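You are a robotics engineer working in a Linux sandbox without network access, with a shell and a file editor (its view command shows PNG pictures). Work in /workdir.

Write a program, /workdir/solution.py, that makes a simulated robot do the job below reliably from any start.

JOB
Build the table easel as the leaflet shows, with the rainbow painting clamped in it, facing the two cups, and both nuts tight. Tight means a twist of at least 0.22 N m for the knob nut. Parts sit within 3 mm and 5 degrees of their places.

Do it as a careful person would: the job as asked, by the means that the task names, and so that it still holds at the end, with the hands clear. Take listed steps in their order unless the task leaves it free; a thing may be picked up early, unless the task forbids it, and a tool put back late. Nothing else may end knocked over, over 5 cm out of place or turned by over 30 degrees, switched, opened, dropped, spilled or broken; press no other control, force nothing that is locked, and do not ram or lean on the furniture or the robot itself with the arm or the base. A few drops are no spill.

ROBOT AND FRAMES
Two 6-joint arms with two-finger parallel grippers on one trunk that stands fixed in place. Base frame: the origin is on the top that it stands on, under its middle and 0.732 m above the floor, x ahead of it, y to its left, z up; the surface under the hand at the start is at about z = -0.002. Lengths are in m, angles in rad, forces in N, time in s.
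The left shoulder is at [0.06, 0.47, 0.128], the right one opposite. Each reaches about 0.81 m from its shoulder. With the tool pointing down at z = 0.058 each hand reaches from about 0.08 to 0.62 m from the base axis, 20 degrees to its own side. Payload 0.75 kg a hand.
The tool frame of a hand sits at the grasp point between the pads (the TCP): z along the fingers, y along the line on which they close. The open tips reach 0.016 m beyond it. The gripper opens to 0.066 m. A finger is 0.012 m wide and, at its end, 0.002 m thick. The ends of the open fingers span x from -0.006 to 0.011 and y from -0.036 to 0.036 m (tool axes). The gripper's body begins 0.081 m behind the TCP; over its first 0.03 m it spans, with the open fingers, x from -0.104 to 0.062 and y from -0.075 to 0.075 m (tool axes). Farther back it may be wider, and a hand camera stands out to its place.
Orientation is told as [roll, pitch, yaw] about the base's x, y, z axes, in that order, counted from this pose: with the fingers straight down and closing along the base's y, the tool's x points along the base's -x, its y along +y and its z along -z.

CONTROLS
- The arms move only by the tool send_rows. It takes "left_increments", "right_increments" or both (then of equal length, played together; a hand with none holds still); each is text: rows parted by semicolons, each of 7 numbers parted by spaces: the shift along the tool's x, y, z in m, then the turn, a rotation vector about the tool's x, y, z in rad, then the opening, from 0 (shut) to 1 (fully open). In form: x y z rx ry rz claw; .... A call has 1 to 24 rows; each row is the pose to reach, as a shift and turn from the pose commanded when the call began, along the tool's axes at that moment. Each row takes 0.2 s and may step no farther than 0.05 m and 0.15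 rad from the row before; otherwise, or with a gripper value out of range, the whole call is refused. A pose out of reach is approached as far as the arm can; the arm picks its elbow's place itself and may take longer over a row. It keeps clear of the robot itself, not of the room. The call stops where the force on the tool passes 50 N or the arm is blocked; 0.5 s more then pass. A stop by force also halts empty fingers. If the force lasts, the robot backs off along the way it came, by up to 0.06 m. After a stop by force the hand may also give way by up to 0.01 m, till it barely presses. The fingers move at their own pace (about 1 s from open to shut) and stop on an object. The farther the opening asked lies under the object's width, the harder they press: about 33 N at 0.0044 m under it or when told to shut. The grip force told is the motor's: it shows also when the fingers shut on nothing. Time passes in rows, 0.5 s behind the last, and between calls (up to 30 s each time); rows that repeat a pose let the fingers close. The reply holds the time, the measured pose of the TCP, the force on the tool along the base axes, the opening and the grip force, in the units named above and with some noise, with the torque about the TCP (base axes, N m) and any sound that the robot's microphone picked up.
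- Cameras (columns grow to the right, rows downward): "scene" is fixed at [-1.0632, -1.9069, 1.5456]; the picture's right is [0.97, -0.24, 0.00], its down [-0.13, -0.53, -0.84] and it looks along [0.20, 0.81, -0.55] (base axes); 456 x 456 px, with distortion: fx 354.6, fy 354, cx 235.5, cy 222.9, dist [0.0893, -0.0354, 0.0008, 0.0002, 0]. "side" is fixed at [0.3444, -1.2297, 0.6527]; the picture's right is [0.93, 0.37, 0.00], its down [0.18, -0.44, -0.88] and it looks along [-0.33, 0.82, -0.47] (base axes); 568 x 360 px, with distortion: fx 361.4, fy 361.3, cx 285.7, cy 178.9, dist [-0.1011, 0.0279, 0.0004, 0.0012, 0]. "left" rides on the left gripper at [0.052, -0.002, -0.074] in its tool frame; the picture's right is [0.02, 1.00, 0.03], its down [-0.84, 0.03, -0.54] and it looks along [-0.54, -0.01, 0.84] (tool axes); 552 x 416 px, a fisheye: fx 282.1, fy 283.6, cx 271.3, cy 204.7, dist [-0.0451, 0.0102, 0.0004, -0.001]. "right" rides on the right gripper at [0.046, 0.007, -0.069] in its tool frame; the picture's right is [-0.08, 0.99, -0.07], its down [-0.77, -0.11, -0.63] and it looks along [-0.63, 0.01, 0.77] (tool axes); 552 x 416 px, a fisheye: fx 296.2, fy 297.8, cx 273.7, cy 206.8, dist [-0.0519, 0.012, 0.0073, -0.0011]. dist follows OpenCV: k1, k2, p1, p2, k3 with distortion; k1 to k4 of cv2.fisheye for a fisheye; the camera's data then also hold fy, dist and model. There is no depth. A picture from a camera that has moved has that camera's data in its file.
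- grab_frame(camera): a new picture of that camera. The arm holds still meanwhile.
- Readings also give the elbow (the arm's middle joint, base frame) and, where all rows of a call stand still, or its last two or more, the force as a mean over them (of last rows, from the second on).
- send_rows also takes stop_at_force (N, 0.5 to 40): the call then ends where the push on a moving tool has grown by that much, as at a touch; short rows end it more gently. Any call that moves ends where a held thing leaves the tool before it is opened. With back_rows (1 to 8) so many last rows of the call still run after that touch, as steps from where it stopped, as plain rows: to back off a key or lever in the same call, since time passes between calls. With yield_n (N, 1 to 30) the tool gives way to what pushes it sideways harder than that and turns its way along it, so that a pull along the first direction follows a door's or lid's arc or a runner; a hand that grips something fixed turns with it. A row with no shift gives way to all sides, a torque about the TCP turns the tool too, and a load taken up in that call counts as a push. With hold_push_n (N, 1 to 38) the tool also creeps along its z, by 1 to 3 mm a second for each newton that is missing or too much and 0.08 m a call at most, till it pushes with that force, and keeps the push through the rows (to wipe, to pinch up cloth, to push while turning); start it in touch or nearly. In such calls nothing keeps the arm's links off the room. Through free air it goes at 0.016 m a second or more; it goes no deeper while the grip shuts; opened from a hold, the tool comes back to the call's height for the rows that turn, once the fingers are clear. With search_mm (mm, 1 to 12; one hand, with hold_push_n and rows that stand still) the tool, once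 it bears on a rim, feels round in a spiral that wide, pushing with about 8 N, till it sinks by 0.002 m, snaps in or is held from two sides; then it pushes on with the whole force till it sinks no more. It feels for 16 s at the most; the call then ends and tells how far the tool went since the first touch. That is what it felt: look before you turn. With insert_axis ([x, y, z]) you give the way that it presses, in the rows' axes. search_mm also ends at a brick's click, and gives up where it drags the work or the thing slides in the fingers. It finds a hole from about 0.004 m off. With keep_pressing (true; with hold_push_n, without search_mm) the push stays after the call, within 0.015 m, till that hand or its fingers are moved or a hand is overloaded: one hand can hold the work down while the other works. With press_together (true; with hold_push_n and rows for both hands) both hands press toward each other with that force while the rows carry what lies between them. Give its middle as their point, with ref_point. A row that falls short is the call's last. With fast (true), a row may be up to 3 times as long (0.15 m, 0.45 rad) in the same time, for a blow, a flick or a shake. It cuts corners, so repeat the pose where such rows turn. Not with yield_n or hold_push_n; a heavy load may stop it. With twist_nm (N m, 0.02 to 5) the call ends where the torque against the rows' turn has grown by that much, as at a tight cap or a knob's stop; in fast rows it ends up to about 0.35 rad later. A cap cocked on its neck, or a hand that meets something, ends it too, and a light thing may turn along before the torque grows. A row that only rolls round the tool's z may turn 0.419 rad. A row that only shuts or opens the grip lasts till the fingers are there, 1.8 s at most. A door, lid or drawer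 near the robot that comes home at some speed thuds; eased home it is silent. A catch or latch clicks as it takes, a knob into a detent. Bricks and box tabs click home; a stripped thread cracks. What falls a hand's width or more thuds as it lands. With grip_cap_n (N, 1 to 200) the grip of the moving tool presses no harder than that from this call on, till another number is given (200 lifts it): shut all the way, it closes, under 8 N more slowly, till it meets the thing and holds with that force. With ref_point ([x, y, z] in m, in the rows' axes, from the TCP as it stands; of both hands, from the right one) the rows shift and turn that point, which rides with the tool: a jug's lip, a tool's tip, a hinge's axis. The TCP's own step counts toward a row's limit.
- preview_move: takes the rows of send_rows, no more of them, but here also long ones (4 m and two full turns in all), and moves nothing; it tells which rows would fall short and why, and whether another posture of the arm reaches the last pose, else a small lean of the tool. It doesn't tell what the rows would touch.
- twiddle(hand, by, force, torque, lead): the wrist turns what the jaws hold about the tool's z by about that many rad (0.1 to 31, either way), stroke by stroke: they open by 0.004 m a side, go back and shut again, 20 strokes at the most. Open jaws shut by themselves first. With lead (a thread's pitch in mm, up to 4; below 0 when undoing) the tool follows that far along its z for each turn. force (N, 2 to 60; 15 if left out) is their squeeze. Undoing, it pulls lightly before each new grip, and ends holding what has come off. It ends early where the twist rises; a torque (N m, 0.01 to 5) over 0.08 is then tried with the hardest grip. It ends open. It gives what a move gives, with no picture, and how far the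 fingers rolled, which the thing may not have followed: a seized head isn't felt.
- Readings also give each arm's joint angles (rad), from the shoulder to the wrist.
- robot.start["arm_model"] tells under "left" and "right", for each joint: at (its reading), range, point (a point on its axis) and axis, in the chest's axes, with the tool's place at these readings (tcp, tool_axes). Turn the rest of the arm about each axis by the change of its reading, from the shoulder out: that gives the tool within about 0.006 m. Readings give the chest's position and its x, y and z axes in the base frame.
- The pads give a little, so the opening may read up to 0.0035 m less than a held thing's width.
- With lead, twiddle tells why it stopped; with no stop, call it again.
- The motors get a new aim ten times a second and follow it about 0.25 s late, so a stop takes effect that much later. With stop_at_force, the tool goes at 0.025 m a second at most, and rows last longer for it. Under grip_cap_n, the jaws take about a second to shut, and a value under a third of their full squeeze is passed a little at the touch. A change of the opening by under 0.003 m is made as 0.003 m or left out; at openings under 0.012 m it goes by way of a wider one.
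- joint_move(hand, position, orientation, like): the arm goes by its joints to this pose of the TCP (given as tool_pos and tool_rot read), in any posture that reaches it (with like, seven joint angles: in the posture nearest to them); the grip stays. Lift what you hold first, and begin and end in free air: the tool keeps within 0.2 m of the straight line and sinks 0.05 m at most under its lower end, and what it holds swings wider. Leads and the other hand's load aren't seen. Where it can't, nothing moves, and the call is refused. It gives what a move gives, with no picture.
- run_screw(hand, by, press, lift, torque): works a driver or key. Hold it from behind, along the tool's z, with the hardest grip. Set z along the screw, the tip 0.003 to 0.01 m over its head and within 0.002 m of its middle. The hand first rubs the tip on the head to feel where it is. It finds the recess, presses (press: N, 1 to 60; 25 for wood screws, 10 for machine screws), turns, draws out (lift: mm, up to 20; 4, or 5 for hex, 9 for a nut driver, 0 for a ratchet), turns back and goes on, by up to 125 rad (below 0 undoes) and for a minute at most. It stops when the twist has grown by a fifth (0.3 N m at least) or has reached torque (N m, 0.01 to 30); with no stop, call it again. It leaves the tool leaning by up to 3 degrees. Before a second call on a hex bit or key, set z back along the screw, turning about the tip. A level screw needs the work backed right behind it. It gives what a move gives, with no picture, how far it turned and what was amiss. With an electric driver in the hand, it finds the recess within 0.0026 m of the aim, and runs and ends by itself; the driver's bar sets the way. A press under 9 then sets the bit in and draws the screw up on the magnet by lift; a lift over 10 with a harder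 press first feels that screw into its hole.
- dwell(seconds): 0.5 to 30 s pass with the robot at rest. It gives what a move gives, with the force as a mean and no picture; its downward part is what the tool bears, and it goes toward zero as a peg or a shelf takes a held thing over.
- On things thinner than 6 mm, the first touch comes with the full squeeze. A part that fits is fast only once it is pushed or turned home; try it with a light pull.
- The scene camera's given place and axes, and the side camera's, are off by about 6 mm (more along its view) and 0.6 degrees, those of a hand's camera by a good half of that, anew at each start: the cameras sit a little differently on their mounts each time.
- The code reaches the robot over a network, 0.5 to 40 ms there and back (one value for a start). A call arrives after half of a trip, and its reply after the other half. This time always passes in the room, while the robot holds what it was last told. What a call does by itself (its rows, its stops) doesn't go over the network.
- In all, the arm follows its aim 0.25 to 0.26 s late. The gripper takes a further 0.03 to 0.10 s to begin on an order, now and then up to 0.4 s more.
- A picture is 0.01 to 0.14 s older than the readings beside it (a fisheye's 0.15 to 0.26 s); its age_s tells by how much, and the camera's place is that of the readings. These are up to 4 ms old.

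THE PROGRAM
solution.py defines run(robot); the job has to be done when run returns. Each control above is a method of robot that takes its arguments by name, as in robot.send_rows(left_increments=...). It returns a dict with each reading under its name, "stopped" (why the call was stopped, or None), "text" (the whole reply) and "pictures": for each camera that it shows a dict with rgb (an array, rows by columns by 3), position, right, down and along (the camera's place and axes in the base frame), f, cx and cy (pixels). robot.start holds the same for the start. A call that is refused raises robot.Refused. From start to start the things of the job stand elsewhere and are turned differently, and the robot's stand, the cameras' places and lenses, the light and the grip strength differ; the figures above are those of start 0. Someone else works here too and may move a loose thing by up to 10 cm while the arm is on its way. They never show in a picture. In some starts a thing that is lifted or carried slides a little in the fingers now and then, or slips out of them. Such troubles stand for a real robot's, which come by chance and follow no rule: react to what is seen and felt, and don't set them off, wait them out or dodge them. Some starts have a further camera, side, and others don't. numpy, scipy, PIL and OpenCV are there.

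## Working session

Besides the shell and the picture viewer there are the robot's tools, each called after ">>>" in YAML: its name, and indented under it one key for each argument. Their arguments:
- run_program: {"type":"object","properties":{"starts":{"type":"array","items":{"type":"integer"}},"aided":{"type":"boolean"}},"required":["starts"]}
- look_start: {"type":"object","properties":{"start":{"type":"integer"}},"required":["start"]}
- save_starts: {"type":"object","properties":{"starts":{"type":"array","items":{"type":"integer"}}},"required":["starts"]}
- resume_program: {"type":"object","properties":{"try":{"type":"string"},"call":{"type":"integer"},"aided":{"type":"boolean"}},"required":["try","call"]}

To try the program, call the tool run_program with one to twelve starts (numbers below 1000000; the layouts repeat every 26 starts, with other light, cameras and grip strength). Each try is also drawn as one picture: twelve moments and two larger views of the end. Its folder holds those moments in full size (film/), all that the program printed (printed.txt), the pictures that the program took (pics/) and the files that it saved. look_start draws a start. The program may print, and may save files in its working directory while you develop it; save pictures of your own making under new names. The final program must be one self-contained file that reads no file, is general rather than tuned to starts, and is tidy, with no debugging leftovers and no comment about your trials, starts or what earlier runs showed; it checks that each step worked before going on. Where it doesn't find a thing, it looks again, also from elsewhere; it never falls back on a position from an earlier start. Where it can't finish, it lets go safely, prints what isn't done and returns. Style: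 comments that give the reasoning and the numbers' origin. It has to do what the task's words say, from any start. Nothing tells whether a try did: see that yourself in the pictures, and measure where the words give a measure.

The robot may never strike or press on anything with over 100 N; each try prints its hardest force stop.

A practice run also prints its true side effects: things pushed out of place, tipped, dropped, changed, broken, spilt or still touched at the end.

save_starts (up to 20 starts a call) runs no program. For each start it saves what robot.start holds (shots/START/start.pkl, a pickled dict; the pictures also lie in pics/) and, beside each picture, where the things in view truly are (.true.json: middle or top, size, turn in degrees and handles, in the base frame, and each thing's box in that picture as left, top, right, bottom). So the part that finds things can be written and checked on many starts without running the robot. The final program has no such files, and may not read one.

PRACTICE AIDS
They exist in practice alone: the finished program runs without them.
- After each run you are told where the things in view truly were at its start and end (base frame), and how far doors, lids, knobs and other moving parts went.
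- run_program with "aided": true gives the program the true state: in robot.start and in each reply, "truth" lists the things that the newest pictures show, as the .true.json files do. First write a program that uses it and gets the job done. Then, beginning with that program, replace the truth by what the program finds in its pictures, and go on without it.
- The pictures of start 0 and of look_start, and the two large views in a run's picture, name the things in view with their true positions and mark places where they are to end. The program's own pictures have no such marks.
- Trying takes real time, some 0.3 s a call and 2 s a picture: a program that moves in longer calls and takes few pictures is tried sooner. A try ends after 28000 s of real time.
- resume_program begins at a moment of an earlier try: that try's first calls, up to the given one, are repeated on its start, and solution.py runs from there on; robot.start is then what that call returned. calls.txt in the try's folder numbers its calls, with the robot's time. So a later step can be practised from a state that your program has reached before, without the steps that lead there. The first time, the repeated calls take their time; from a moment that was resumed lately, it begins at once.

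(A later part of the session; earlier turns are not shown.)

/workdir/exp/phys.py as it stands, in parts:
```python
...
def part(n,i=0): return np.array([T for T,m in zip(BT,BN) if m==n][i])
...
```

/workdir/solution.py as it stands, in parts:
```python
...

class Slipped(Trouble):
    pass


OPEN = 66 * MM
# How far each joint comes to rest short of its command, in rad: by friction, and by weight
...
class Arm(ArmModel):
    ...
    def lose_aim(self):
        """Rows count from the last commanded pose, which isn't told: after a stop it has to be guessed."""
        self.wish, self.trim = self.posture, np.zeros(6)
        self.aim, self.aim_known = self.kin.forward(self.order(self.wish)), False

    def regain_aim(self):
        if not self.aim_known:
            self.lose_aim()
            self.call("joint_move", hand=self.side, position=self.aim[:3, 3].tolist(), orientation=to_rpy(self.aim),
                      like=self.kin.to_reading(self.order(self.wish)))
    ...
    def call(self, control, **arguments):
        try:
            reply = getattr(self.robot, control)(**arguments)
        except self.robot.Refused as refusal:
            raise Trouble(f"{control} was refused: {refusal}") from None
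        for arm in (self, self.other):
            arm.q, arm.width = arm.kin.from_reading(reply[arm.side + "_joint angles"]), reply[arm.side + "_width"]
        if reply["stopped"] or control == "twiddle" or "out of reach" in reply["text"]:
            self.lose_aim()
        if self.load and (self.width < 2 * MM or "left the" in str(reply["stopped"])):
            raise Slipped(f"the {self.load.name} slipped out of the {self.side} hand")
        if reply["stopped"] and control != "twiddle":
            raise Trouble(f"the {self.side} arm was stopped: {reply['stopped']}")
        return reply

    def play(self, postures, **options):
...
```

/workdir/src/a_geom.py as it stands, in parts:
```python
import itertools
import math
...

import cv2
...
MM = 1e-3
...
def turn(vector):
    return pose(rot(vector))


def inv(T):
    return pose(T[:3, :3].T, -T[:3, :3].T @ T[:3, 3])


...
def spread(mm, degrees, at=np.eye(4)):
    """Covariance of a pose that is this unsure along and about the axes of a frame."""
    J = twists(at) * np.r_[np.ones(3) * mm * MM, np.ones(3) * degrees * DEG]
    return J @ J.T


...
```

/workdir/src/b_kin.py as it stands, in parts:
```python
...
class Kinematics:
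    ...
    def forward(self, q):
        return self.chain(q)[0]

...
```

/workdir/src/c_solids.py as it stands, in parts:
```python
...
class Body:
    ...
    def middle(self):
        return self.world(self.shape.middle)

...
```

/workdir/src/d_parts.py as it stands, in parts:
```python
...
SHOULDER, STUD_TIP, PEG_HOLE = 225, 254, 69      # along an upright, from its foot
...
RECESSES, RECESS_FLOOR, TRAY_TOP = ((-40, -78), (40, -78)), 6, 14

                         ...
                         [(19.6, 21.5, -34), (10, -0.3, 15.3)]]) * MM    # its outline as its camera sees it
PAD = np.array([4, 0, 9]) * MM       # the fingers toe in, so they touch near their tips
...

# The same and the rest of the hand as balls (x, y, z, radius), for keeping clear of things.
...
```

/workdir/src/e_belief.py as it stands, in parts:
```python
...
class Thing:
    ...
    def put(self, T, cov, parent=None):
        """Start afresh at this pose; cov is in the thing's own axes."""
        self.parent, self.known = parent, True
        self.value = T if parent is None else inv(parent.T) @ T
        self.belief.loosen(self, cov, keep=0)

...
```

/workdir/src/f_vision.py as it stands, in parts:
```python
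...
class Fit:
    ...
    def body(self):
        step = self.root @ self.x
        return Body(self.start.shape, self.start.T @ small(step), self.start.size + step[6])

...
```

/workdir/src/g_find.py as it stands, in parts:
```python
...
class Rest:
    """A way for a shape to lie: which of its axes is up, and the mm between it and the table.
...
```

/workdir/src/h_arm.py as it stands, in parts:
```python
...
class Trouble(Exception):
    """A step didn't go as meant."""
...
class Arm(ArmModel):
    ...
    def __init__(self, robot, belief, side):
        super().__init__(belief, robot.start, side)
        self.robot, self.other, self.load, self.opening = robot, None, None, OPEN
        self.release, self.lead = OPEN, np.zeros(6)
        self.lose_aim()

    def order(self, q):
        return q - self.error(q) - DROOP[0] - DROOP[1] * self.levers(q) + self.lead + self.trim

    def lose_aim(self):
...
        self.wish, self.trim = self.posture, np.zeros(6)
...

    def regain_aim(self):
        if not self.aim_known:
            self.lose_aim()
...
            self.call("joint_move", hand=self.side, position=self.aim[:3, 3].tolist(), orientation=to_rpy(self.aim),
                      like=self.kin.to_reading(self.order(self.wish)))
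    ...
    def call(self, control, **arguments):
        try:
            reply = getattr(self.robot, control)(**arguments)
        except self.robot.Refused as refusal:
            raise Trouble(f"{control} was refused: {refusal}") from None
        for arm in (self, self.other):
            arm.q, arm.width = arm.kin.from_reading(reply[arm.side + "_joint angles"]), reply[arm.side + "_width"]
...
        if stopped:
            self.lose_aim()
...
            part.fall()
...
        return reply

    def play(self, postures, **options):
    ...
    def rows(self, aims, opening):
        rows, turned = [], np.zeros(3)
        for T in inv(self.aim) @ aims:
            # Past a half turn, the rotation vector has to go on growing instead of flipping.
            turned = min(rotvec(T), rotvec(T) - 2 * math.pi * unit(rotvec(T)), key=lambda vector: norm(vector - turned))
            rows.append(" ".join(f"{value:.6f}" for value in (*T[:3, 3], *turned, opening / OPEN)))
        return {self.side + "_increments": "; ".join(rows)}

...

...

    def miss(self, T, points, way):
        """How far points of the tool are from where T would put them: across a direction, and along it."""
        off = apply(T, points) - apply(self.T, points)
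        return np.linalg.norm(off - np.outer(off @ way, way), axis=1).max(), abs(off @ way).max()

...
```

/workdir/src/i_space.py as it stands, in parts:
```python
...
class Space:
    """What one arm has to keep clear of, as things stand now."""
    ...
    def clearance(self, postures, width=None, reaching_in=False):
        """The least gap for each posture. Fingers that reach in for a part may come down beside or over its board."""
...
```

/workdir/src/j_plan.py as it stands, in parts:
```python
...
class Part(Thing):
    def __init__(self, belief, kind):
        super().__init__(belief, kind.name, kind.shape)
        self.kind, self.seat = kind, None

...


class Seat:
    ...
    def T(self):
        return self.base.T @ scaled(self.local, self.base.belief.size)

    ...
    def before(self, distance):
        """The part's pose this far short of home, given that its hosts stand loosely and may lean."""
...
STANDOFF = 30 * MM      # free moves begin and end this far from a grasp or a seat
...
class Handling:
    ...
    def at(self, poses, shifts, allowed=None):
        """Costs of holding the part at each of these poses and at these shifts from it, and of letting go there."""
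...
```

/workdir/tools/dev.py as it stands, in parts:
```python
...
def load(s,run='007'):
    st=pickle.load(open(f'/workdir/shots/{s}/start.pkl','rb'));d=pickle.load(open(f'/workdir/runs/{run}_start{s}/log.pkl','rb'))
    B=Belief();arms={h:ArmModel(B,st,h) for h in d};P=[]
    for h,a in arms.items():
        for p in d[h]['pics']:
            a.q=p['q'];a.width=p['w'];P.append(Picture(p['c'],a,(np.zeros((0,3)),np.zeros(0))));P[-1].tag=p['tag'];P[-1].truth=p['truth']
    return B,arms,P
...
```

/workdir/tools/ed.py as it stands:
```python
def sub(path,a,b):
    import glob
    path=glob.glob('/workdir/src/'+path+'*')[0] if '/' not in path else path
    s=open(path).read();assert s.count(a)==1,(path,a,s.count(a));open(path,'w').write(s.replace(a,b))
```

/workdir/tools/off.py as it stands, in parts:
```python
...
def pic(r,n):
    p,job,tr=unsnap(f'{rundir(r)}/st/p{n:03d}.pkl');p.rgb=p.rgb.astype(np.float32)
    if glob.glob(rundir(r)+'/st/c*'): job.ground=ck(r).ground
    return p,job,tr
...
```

```bash
cd /workdir
cp -r src src_bak1; cat tools/ed.py; cat > tmp/e.py <<'E'
from ed import sub
sub('a_','''import itertools
import math
''','''import itertools
import math
from functools import partial
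''')
sub('h_','''class Slipped(Trouble):
    pass


OPEN''','''OPEN''')
sub('h_','''        self.release, self.lead = OPEN, np.zeros(6)
        self.lose_aim()
''','''        self.release, self.lead = OPEN, np.zeros(6)
        self.lose_aim()
''')
sub('h_','''        """Rows count from the last commanded pose, which isn't told: after a stop it has to be guessed."""
        self.wish, self.trim = self.posture, np.zeros(6)
        self.aim, self.aim_known = self.kin.forward(self.order(self.wish)), False

    def regain_aim(self):
        if not self.aim_known:
            self.lose_aim()
''','''        """Rows count from the last commanded pose, which isn't told: after a stop it is about the measured one."""
        self.wish, self.trim = self.posture, np.zeros(6)
        self.aim, self.aim_known = self.kin.forward(self.q), False

    def regain_aim(self):
        if not self.aim_known:
            self.lose_aim()
            self.aim = self.kin.forward(self.order(self.wish))
''')
sub('h_','''        if reply["stopped"] or control == "twiddle" or "out of reach" in reply["text"]:
            self.lose_aim()
        if self.load and (self.width < 2 * MM or "left the" in str(reply["stopped"])):
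            raise Slipped(f"the {self.load.name} slipped out of the {self.side} hand")
        if reply["stopped"] and control != "twiddle":
            raise Trouble(f"the {self.side} arm was stopped: {reply['stopped']}")
        return reply
''','''        stopped = reply["stopped"] or "out of reach" * ("out of reach" in reply["text"])
        if stopped:
            self.lose_aim()
        if self.load and self.width < 2 * MM:
            part, self.load = self.load, None
            part.fall()
            raise Trouble(f"the {part.name} slipped out of the {self.side} hand")
        if stopped and "torque grew" not in stopped:
            raise Trouble(f"the {self.side} arm was stopped: {stopped}")
        return reply
''')
sub('h_','''    def miss(self, T, points, way):''','''    def roll(self, angle, **options):
        """Turn the last joint alone; such rows may be 0.419 rad long."""
        aims = [self.aim @ turn(a * Z) for a in np.linspace(0, angle, 2 + int(abs(angle) / 0.4))[1:]]
        rows, self.aim, self.wish = self.rows(aims, self.opening), aims[-1], self.wish + angle * np.eye(6)[5]
        return self.call("send_rows", **rows, **options)

    def miss(self, T, points, way):''')
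sub('d_','''PAD = np.array([4, 0, 9]) * MM       # the fingers toe in, so they touch near their tips
''','''PAD = np.array([4, 0, 9]) * MM       # the fingers toe in, so they touch near their tips
TIP = np.array([4.5, 0, 16]) * MM
''')
sub('d_','''RECESSES,''','''THREAD, PITCH = 7, 1       # a nut slips on till it is this far from home, and is turned the rest of the way
RECESSES,''')
sub('j_','''        self.kind, self.seat = kind, None

''','''        self.kind, self.seat = kind, None

    def fall(self):
        """Till it has been seen again, a part that was lost counts as lying right below."""
        self.put(Rest(self.shape, self.T[2, :3]).at(self.body.middle[:2], 0, self.belief.size), spread(20, 20))

''')
E
grep -n "def sub" -A8 tools/ed.py >/dev/null; tools/py tmp/e.py; cat > tmp/t.py <<'E'
from off import *
p,job,tr=pic('022',166)
arm=[a for a in job.arms if a.load][0];part=arm.load;seat=[s for s in job.steps[8] if not s.part][0]
print(arm.side,inv(part.value))
space=Space(arm,job.ground,but=[part],other_arm=False)
stages = np.array([seat.before(back) for back in np.linspace(0, seat.depth + STANDOFF, 6)])
postures, margin = arm.postures(stages[:, None] @ part.kind.alike @ inv(part.value))
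print(margin.min(0));print(np.array([space.clearance(stage, arm.release, reaching_in=True) for stage in postures])*1e3)
E
tools/py tmp/t.py; tools/lg 022 1040 1070 2 | grep -v glide | cut -c1-150 | tail -22
```

```text
def sub(path,a,b):
    import glob
    path=glob.glob('/workdir/src/'+path+'*')[0] if '/' not in path else path
    s=open(path).read();assert s.count(a)==1,(path,a,s.count(a));open(path,'w').write(s.replace(a,b))
right [[-0.96  0.   -0.27  0.01]
 [-0.    1.    0.01 -0.  ]
 [ 0.27  0.01 -0.96  0.02]
 [ 0.    0.    0.    1.  ]]
[0.24 0.34 0.44 0.42 0.34 0.01 0.35 0.45 0.42 0.31 0.22 0.19]
[[-30.75 -38.18 -43.24 -43.89 -43.51 -31.25 -20.73  -8.9   -0.48  -0.48  -1.06 -14.06]
 [-31.06 -41.01 -41.94 -46.99 -35.91 -30.06 -20.54  -9.26   7.14   7.14   3.05 -12.45]
 [-31.19 -40.53 -45.94 -40.69 -29.59 -25.94 -20.35  -9.62   9.63  10.25   7.4  -12.64]
 [-31.48 -40.07 -43.88 -42.49 -30.56 -25.75 -20.15  -7.35  10.09  10.06  10.71 -12.84]
 [-31.75 -35.52 -38.18 -46.63 -38.17 -25.56 -19.96  -5.56  10.57   9.87  10.96 -13.03]
 [-31.99 -33.98 -36.17 -39.59 -36.38 -25.36 -19.77  -5.81  10.29   9.67  10.72 -13.23]]
1049 PIC 163 right
1049   fit cup 0.1 142 0.74 0.9
1049   fit cup 3 137 0.72 0.8
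1049 cup cand 0.97 [ 326. -551.   15.] 0 0.67
1049 cup cand 0.38 [ 334. -586.   15.] 0 0.15
1049 cup cand 0.33 [ 334. -509.   15.] 0 0.09
1049 cup cand 0.32 [ 284. -511.   15.] 0 0.13
1049 cup cand 0.27 [ 359. -569.   15.] 0 0.11
1049 cup cand 0.23 [ 341. -611.   15.] 0 0.12
1049 fetch cup direct 0.564709667166734 by table 4.07429834969178 here 0.21842080544161682 finish 0.344097336158557
1049 take right cup [ 0.  0. 20.] [-0.26  0.   -0.97] [-0.97  0.    0.26]
1052 PIC 164 right
1052   fit cup 0.1 108 0.68 3.7
1052   fit cup 3 108 0.67 3.5
1055 settle 3 1.2 0.8
1056 PIC 165 right
1056   fit cup 0.1 105 0.67 1.9
1056   fit cup 3 106 0.63 2.0
1061 gone 19.0 width 0.0352
1063 PIC 166 right
1063   fit cup 0.7 71 0.88 1.8
1063 Traceback (most recent call last):
```

```bash
cd /workdir && wc -l src/* && ls tools exp
```

```text
   133 src/a_geom.py
    83 src/b_kin.py
   141 src/c_solids.py
    64 src/d_parts.py
   208 src/e_belief.py
   336 src/f_vision.py
   209 src/g_find.py
   171 src/h_arm.py
   126 src/i_space.py
   230 src/j_plan.py
   147 src/k_look.py
   165 src/l_hand.py
    99 src/m_job.py
  2112 total
exp:
cal4.py
common.py
e1.py
e2.py
e3.py
e4.py
e5.py
e6.py
j1.py
j2.py
j3.py
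j4.py
j5.py
old_kin.py
phys.py
s1.py

tools:
build.py
dev.py
ed.py
hooks.py
lg
lgs
mk.sh
off.py
py
res
sheet.py
truth.py
view.py
```

```bash
cd /workdir && cat src/a_* src/b_* src/c_* src/d_*
```

```text
import itertools
import math
from functools import partial

import cv2
import numpy as np
from scipy import ndimage
from scipy.sparse.csgraph import dijkstra
from scipy.spatial import ConvexHull
from scipy.spatial.distance import cdist
from scipy.spatial.transform import Rotation

# ----------------------------------------------------------------------------
# Poses (4 x 4 matrices)
# ----------------------------------------------------------------------------

X, Y, Z = np.eye(3)
MM = 1e-3
DEG = math.pi / 180


def unit(v):
    v = np.asarray(v, float)
    return v / np.maximum(np.linalg.norm(v, axis=-1, keepdims=True), 1e-12)


def norm(v):
    return float(np.linalg.norm(v))


def rot(vector):
    return cv2.Rodrigues(np.asarray(vector, float))[0]


def rots(vectors):
    return Rotation.from_rotvec(vectors).as_matrix()


def rotvec(R):
    return Rotation.from_matrix(R[:3, :3]).as_rotvec()


def pose(R=None, p=None):
    T = np.eye(4)
    if R is not None:
        T[:3, :3] = R
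    if p is not None:
        T[:3, 3] = p
    return T


def shift(x=0.0, y=0.0, z=0.0):
    return pose(p=(x, y, z))


def turn(vector):
    return pose(rot(vector))


def inv(T):
    return pose(T[:3, :3].T, -T[:3, :3].T @ T[:3, 3])


def apply(T, points):
    return np.asarray(points, float) @ T[:3, :3].T + T[:3, 3]


def moved(T, by):
    """T shifted along the base axes."""
    return pose(T[:3, :3], T[:3, 3] + by)


def gap(A, B):
    """Shift and turn (base axes) that lead from A to B."""
    return np.r_[B[:3, 3] - A[:3, 3], rotvec(B[:3, :3] @ A[:3, :3].T)]


def nudged(T, step):
    """T after a shift and a turn about its own origin, both in base axes."""
    return pose(rot(step[3:]) @ T[:3, :3], T[:3, 3] + step[:3])


def between(A, B, t):
    return nudged(A, gap(A, B) * t)


def wrap(angle):
    return (angle + math.pi) % (2 * math.pi) - math.pi


def heading(v):
    return math.atan2(v[1], v[0])


def frame(z, x):
    """Rotation with this z axis, and its x axis as near to x as can be."""
    z = unit(z)
    y = unit(np.cross(z, x))
    return np.column_stack([np.cross(y, z), y, z])


def twists(T):
    """6 x 6: small shifts and turns along T's own axes, as twists about the origin."""
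    R = T[:3, :3]
    return np.block([[R, np.cross(T[:3, 3], R.T).T], [0 * R, R]])


def spread(mm, degrees, at=np.eye(4)):
    """Covariance of a pose that is this unsure along and about the axes of a frame."""
    J = twists(at) * np.r_[np.ones(3) * mm * MM, np.ones(3) * degrees * DEG]
    return J @ J.T


def seek(cost, guesses, scatter, random):
    """Random search for the least cost: keep the best guesses, scatter ever more closely about them."""
    for share in np.geomspace(1, 0.1, 8):
        best = guesses[np.argsort(cost(guesses))[:60]]
        guesses = np.vstack([best, np.repeat(best, 25, 0) + share * random.normal(0, scatter, (25 * len(best), len(scatter)))])
    return guesses[cost(guesses).argmin()]


TOOL_DOWN = np.diag([-1.0, 1.0, -1.0])   # the pose that roll, pitch and yaw count from


def from_rpy(rpy):
    return Rotation.from_euler("xyz", rpy).as_matrix() @ TOOL_DOWN


def to_rpy(T):
    R = T[:3, :3] @ TOOL_DOWN
    yaw = math.atan2(R[1, 0], R[0, 0])
    R = rot(-yaw * Z) @ R
    return [math.atan2(-R[1, 2], R[1, 1]), math.atan2(-R[2, 0], R[0, 0]), yaw]


# ----------------------------------------------------------------------------
# Kinematics
# ----------------------------------------------------------------------------

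class Kinematics:
    """Closed-form model of one arm, measured off robot.start["arm_model"].

    Angles q are the six true joints, all counted as on the right arm (the left
    is its mirror image): waist, shoulder, elbow, forearm roll, wrist pitch, roll.
    """

    JOINTS = [0, 1, 3, 4, 5, 6]          # the third of the seven readings is rigid

    def __init__(self, model, chest):
        point, axis = np.array(model["point"]), np.array(model["axis"])
        mirror = np.sign(axis[0, 2])
        self.sign = np.array([mirror, 1, 1, mirror, 1, mirror])
        self.shoulder = point[1] + chest
        upper, fore = point[3] - point[1], point[5] - point[3]
        self.upper, self.fore = norm(upper), norm(fore)
        self.hand = norm(model["tcp"] - point[5])
        self.low, self.high = np.array(model["range"])[self.JOINTS].T
        q = self.from_reading(model["at"])
        out = np.array([math.cos(q[0]), math.sin(q[0]), 0])
        self.bend = math.atan2(upper @ out, upper[2]) - q[1]    # the upper arm is cranked

    def from_reading(self, angles):
        return np.array(angles)[self.JOINTS] * self.sign

    def to_reading(self, q):
        return np.insert(q * self.sign, 2, 0.0).tolist()

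    def chain(self, q):
        """Tool pose, elbow, wrist and the six axes, for one posture or a stack of them."""
        def about(axis, angle):
            return rots(np.multiply.outer(angle, axis))

        q = np.asarray(q).T
        waist = about(Z, q[0])
        elbow = self.shoulder + waist @ about(Y, q[1] + self.bend) @ Z * self.upper
        fore = waist @ about(Y, q[1] + q[2])
        wrist = elbow + fore @ Z * self.fore
        rolled = fore @ about(Z, q[3])
        R = rolled @ about(Y, q[4]) @ about(Z, q[5])
        T = np.zeros(R.shape[:-2] + (4, 4))
        T[..., :3, :3], T[..., :3, 3], T[..., 3, 3] = R, wrist + R @ Z * self.hand, 1
        return T, elbow, wrist, [waist @ Z, waist @ Y, waist @ Y, fore @ Z, rolled @ Y, R @ Z]

    def forward(self, q):
        return self.chain(q)[0]

    def joint_twists(self, q):
        """6 x 6: what a small turn of each joint does, as a twist about the origin."""
        _, elbow, wrist, axes = self.chain(q)
        points = [self.shoulder, self.shoulder, elbow, wrist, wrist, wrist]
        return np.c_[np.cross(points, axes), axes].T

    def elbow_room(self, T):
        """Below zero where the robot may refuse to bring the hand this near to its own foot (mapped with preview_move)."""
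        return np.linalg.norm(T[..., :3, 3] - 0.08 * T[..., :3, 2] - self.shoulder + 0.09 * Z, axis=-1) - 0.215

    def solve(self, T):
        """Joint angles (elbow up, wrist bent forward) for one pose or a stack of them, and the margin
        in rad to the nearest limit; the margin is below zero out of reach."""
        R = T[..., :3, :3]
        w = T[..., :3, 3] - self.hand * R[..., 2] - self.shoulder
        waist = np.arctan2(w[..., 1], w[..., 0])
        out = np.hypot(w[..., 0], w[..., 1])
        cosine = (out ** 2 + w[..., 2] ** 2 - self.upper ** 2 - self.fore ** 2) / (2 * self.upper * self.fore)
        fold = np.arccos(np.clip(cosine, -1, 1))
        lean = np.arctan2(out, w[..., 2]) - np.arctan2(self.fore * np.sin(fold), self.upper + self.fore * np.cos(fold))
        cw, sw, cf, sf = np.cos(waist), np.sin(waist), np.cos(lean + fold), np.sin(lean + fold)
        fore = np.stack([np.stack([cw * cf, sw * cf, -sf], -1), np.stack([-sw, cw, 0 * sw], -1),
                         np.stack([cw * sf, sw * sf, cf], -1)], -2)
        W = fore @ R
        q = np.stack([waist, lean - self.bend, fold + self.bend, np.arctan2(W[..., 1, 2], W[..., 0, 2]),
                      np.arccos(np.clip(W[..., 2, 2], -1, 1)), np.arctan2(W[..., 2, 1], -W[..., 2, 0])], -1)
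        margin = np.minimum(q - self.low, self.high - q).min(-1)
        # With the arm or the wrist nearly straight, small moves need large joint turns: limits too.
        margin = np.minimum(margin, (q[..., 4] - 0.15) / 2)
        return q, np.minimum(margin, np.where(cosine < 1, (fold - 0.15) / 2, 0.925 - cosine))


# ----------------------------------------------------------------------------
# Shapes: convex solids less convex holes
# ----------------------------------------------------------------------------

NOTHING, WOOD, BROWN, RED, BLACK, STEEL, YELLOW, BLUE, PALE = range(9)


class Solid:
    """The convex hull of corners given in mm."""

    def __init__(self, corners, stuff=NOTHING):
        self.corners = np.array(corners, float) * MM
        self.planes = np.unique(ConvexHull(self.corners).equations.round(7) + 0.0, axis=0)
        self.low, self.high = self.corners.min(0), self.corners.max(0)
        self.stuff = stuff

    def distance(self, points):
        """Below zero inside; outside, a lower bound of the true distance."""
        beyond = np.linalg.norm(points - np.clip(points, self.low, self.high), axis=-1)
        planar = (points @ self.planes[:, :3].T + self.planes[:, 3]).max(-1)
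        return np.where(beyond > 0, np.maximum(beyond, planar), planar)

    def edges(self):
        """Both ends and both face normals of each edge."""
        on = abs(self.corners @ self.planes[:, :3].T + self.planes[:, 3]) < 1e-6
        for i, j in zip(*np.nonzero(np.triu(on.T.astype(int) @ on == 2, 1))):
            yield *self.corners[on[:, i] & on[:, j]], self.planes[[i, j], :3]


def box(x, y, z, stuff=NOTHING):
    """Each side is a range, or a half width about zero."""
    return Solid(list(itertools.product(*[(-s, s) if np.isscalar(s) else s for s in (x, y, z)])), stuff)


def rod(centre, rings, stuff=NOTHING, axis=2, sides=20):
    """A turned shape: rings of (place along the axis, radius) about centre."""
    a = np.arange(sides) * 2 * math.pi / sides
    grow = 2 / (1 + math.cos(math.pi / sides))      # the polygon straddles the circle
    points = np.vstack([np.c_[grow * r * np.cos(a), grow * r * np.sin(a), 0 * a + h] for h, r in rings])
    return Solid(np.roll(points, axis + 1, 1) + centre, stuff)


class Shape:
    def __init__(self, solids, holes=(), step=2 * MM):
        self.solids, self.holes = list(solids), list(holes)
        self.corners = np.vstack([s.corners for s in solids])
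        self.low, self.high = self.corners.min(0), self.corners.max(0)
        self.middle, self.radius = (self.low + self.high) / 2, norm(self.high - self.low) / 2
        self.stuffs = np.array([s.stuff for s in solids])
        self._sample_edges(step)
        rim = np.vstack([self.corners, self.points])
        self.sparse = rim[np.unique((rim // (10 * MM)), axis=0, return_index=True)[1]]

    def distance(self, points):
        """Distance to the solids, holes ignored."""
        return np.min([s.distance(points) for s in self.solids], 0)

    def holds(self, points):
        inside = self.distance(points) < 0
        for hole in self.holes:
            inside &= hole.distance(points) > 0
        return inside

    def _sample_edges(self, step):
        """Points on the convex edges: where just one of the four quarters round an edge is filled."""
        points, along, faces = [], [], []
        for solid in self.solids + self.holes:
            for a, b, normals in solid.edges():
                n = max(1, round(norm(b - a) / step))
                points.append(a + np.outer((np.arange(n) + 0.5) / n, b - a))
                along.append(np.tile(unit(b - a), (n, 1)))
                faces.append(np.tile(normals, (n, 1, 1)))
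        points, along, faces = np.vstack(points), np.vstack(along), np.vstack(faces)
        signs = np.array([[1, 1], [1, -1], [-1, 1], [-1, -1]])
        ways = np.linalg.pinv(faces)
        filled = np.array([self.holds(points + 0.05 * MM * unit(ways @ s)) for s in signs])
        keep = filled.sum(0) == 1
        self.points, self.along = points[keep], along[keep]
        self.faces = (-faces * signs[filled.argmax(0)][:, :, None])[keep]

    def cast(self, origin, rays):
        """First hit of each ray: distance, stuff, face normal, and whether it is a hole's wall."""
        def span(solid):
            speed = rays @ solid.planes[:, :3].T
            at = -(solid.planes[:, :3] @ origin + solid.planes[:, 3]) / np.where(speed == 0, 1e-12, speed)
            enter, leave = np.where(speed < 0, at, -np.inf), np.where(speed < 0, np.inf, at)
            return enter.max(1), leave.min(1), solid.planes[enter.argmax(1), :3], -solid.planes[leave.argmin(1), :3]

        n = len(rays)
        depth, stuff, normal, sunk = np.full(n, np.inf), np.zeros(n, int), np.zeros((n, 3)), np.zeros(n, bool)
        holes = [span(hole) for hole in self.holes]
        for solid in self.solids:
            enter, leave, face, _ = span(solid)
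            wall = np.zeros(n, bool)
            for first, last, _, inner in holes:
                through = (first - 1e-5 < enter) & (enter < last) & (first < last)
                enter, face[through] = np.where(through, last, enter), inner[through]
                wall |= through
            hit = (enter < leave - 1e-5) & (enter > 0) & (enter < depth)
            depth[hit], stuff[hit], normal[hit], sunk[hit] = enter[hit], solid.stuff, face[hit], wall[hit]
        return depth, stuff, normal, sunk


class Body:
    """A shape at a pose and size."""

    def __init__(self, shape, T, size=1.0):
        self.shape, self.T, self.size = shape, T, size

    def world(self, points):
        return apply(self.T, np.asarray(points) * self.size)

    def local(self, points):
        return (points - self.T[:3, 3]) @ self.T[:3, :3] / self.size

    @property
    def middle(self):
        return self.world(self.shape.middle)

    def distance(self, points):
        return self.shape.distance(self.local(points)) * self.size


def cast(bodies, origin, rays):
    """Shape.cast over several bodies; also tells which body was hit (-1: none)."""
    n = len(rays)
    depth, stuff, normal = np.full(n, np.inf), np.zeros(n, int), np.zeros((n, 3))
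    sunk, which = np.zeros(n, bool), np.full(n, -1)
    for i, body in enumerate(bodies):
        start, ways = body.local(origin), rays @ body.T[:3, :3] + 1e-12
        a, b = (body.shape.low - start) / ways, (body.shape.high - start) / ways
        near = np.flatnonzero(np.maximum(np.minimum(a, b).max(1), 0) <= np.maximum(a, b).min(1))
        if len(near):
            d, s, f, w = body.shape.cast(start, ways[near])
            first = d * body.size < depth[near]
            k = near[first]
            depth[k], stuff[k], sunk[k], which[k] = d[first] * body.size, s[first], w[first], i
            normal[k] = f[first] @ body.T[:3, :3].T
    return depth, stuff, normal, sunk, which


# ----------------------------------------------------------------------------
# The kit and the gripper. Sizes in mm, measured in close-up pictures; the whole
# kit is scaled by one factor that is estimated along with everything else.
# Easel axes: x along the rails, the cups toward -y, z up.
# ----------------------------------------------------------------------------

POSTS = (-62, 62)          # the uprights' places along every rail
BEAM_TOP, SOCKET_FLOOR = 36, 6
SHOULDER, STUD_TIP, PEG_HOLE = 225, 254, 69      # along an upright, from its foot
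THREAD, PITCH = 7, 1       # a nut slips on till it is this far from home, and is turned the rest of the way
RECESSES, RECESS_FLOOR, TRAY_TOP = ((-40, -78), (40, -78)), 6, 14


def slots(half_x, half_y, z):
    return [box((x - half_x, x + half_x), half_y, z) for x in POSTS]


def tapered(rings, stuff):
    """A bar along z through rings of (z, half width in x, half width in y)."""
    return Solid([(a * x, b * y, z) for z, x, y in rings for a in (-1, 1) for b in (-1, 1)], stuff)


BASE = Shape([box(100, 30, (0, BEAM_TOP), WOOD), box(78.5, (-108, -30), (0, TRAY_TOP), WOOD),
              box((-100, -78.5), (-112, 70), (0, 20), WOOD), box((78.5, 100), (-112, 70), (0, 20), WOOD)],
             slots(10.4, 7.4, (SOCKET_FLOOR, BEAM_TOP))
             + [rod((x, y, 0), [(RECESS_FLOOR, 19), (TRAY_TOP, 19)], sides=32) for x, y in RECESSES])
UPRIGHT = Shape([tapered([(0, 8, 5), (2, 10, 7), (SHOULDER - 5, 10, 7), (SHOULDER, 7, 4.5)], WOOD),
                 rod(0, [(SHOULDER, 2.9), (STUD_TIP - 3, 2.9), (STUD_TIP, 0.8)], STEEL)],
                [rod((0, 0, PEG_HOLE), [(-10, 3), (10, 3)], axis=0)])
FOOT_RAIL = Shape([box(84, 16, 8, BROWN)], slots(10.9, 7.9, 8))
PEG = Shape([rod(0, [(-24, 8), (0, 8)], BROWN), rod(0, [(0, 2.4), (17, 2.4), (19, 1.3)], YELLOW)])
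LEDGE = Shape([box(84, (-11, 14), (0, 32), WOOD), box(84, (-40, -11), (0, 14), WOOD),
               box(84, (-40, -29), (14, 21), WOOD)], slots(10.5, 7.5, (0, 32)))
PAINTING = Shape([box(63.5, 7.8, 51, BLACK), box(63.5, (7.8, 8), 51, PALE), box(63.5, (-8, -7.8), (34, 51), BLACK)]
                 + [box(x, (-8, -7.8), (-51, 34), hue)
                    for x, hue in (((-63.5, -21), YELLOW), ((-21, 25), RED), ((25, 63.5), BLUE))])
CLAMP_BAR = Shape([box(84, (-40, 14), (0, 12), RED), box(48, (-40, -32), (-10, 0), RED)], slots(11, 8, (0, 12)))
HEAD_RAIL = Shape([box(80, 13, 6, WOOD)], [rod((x, 0, 0), [(-6, 4.3), (6, 4.3)]) for x in POSTS])
NUT = Shape([rod(0, [(-7, 15.1), (7, 15.1)], BLACK, sides=36)], [rod(0, [(-7, 3.2), (7, 3.2)])])
CUP = Shape([rod(0, [(0, 18), (30, 18)], STEEL, sides=36)], [rod(0, [(2, 16.8), (30, 16.8)], sides=36)])

# The leaflet leans back by 30 degrees from its front edge and shows drawings in four columns and three rows.
LEAFLET = Shape([Solid([(x, y, z) for x in (-212, 212) for y, z in ((0, 0), (152, 268), (162, 268), (196, 0))], PALE)])
DRAWING_COLUMNS, DRAWING_HEIGHTS = np.array([-150, -50, 50, 150]) * MM, np.array([42, 116, 181]) * MM

# A finger as rings of (z, x from, x to, y from, y to) in tool axes, y counted from its pad.
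FINGER = np.array([(16, -1, 10.5, -0.5, 2), (-20, -14.5, 17, 3, 18), (-45, -24, 28, 5, 28),
                   (-73, -30, 24, 7, 31)]) * MM
FINGER_EDGES = np.array([[(10, 0, 15.3), (-0.5, 0, 15.3)], [(-0.5, 0, 15.3), (-26.2, 7.1, -55)],
                         [(19.6, 21.5, -34), (10, -0.3, 15.3)]]) * MM    # its outline as its camera sees it
PAD = np.array([4, 0, 9]) * MM       # the fingers toe in, so they touch near their tips
TIP = np.array([4.5, 0, 16]) * MM

# The same and the rest of the hand as balls (x, y, z, radius), for keeping clear of things.
FINGER_BALLS = np.array([(0.5, 1.3, 14.5, 1.5), (8.5, 1.3, 14.5, 1.5), (-1, 3, 9, 2.6), (8.5, 3, 9, 2.6),
                         (-3, 5, 2, 4), (8, 5, 2, 4), (-6, 8, -8, 6), (8.5, 8, -8, 6), (-9, 11, -20, 8.5),
                         (9, 11, -20, 8.5), (-13, 15, -36, 11.5), (12, 15, -36, 11.5),
                         (-13, 19, -56, 14), (13, 19, -56, 14)]) * MM
HAND_BALLS = np.array([(x, y, -86, 16) for x in (-9, 9) for y in np.linspace(-64, 64, 8)]
                      + [(0, 0, -116, 26), (0, 0, -150, 32), (0, 0, -188, 37), (-34, 0, -100, 16),
                         (-42, 0, -124, 18), (-68, 0, -122, 20), (32, 0, -85, 7)]
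                      + [(x, y, z, 15) for x, z in ((-76, -116), (-98, -109), (-102, -127)) for y in (-11, 11)]) * MM
```

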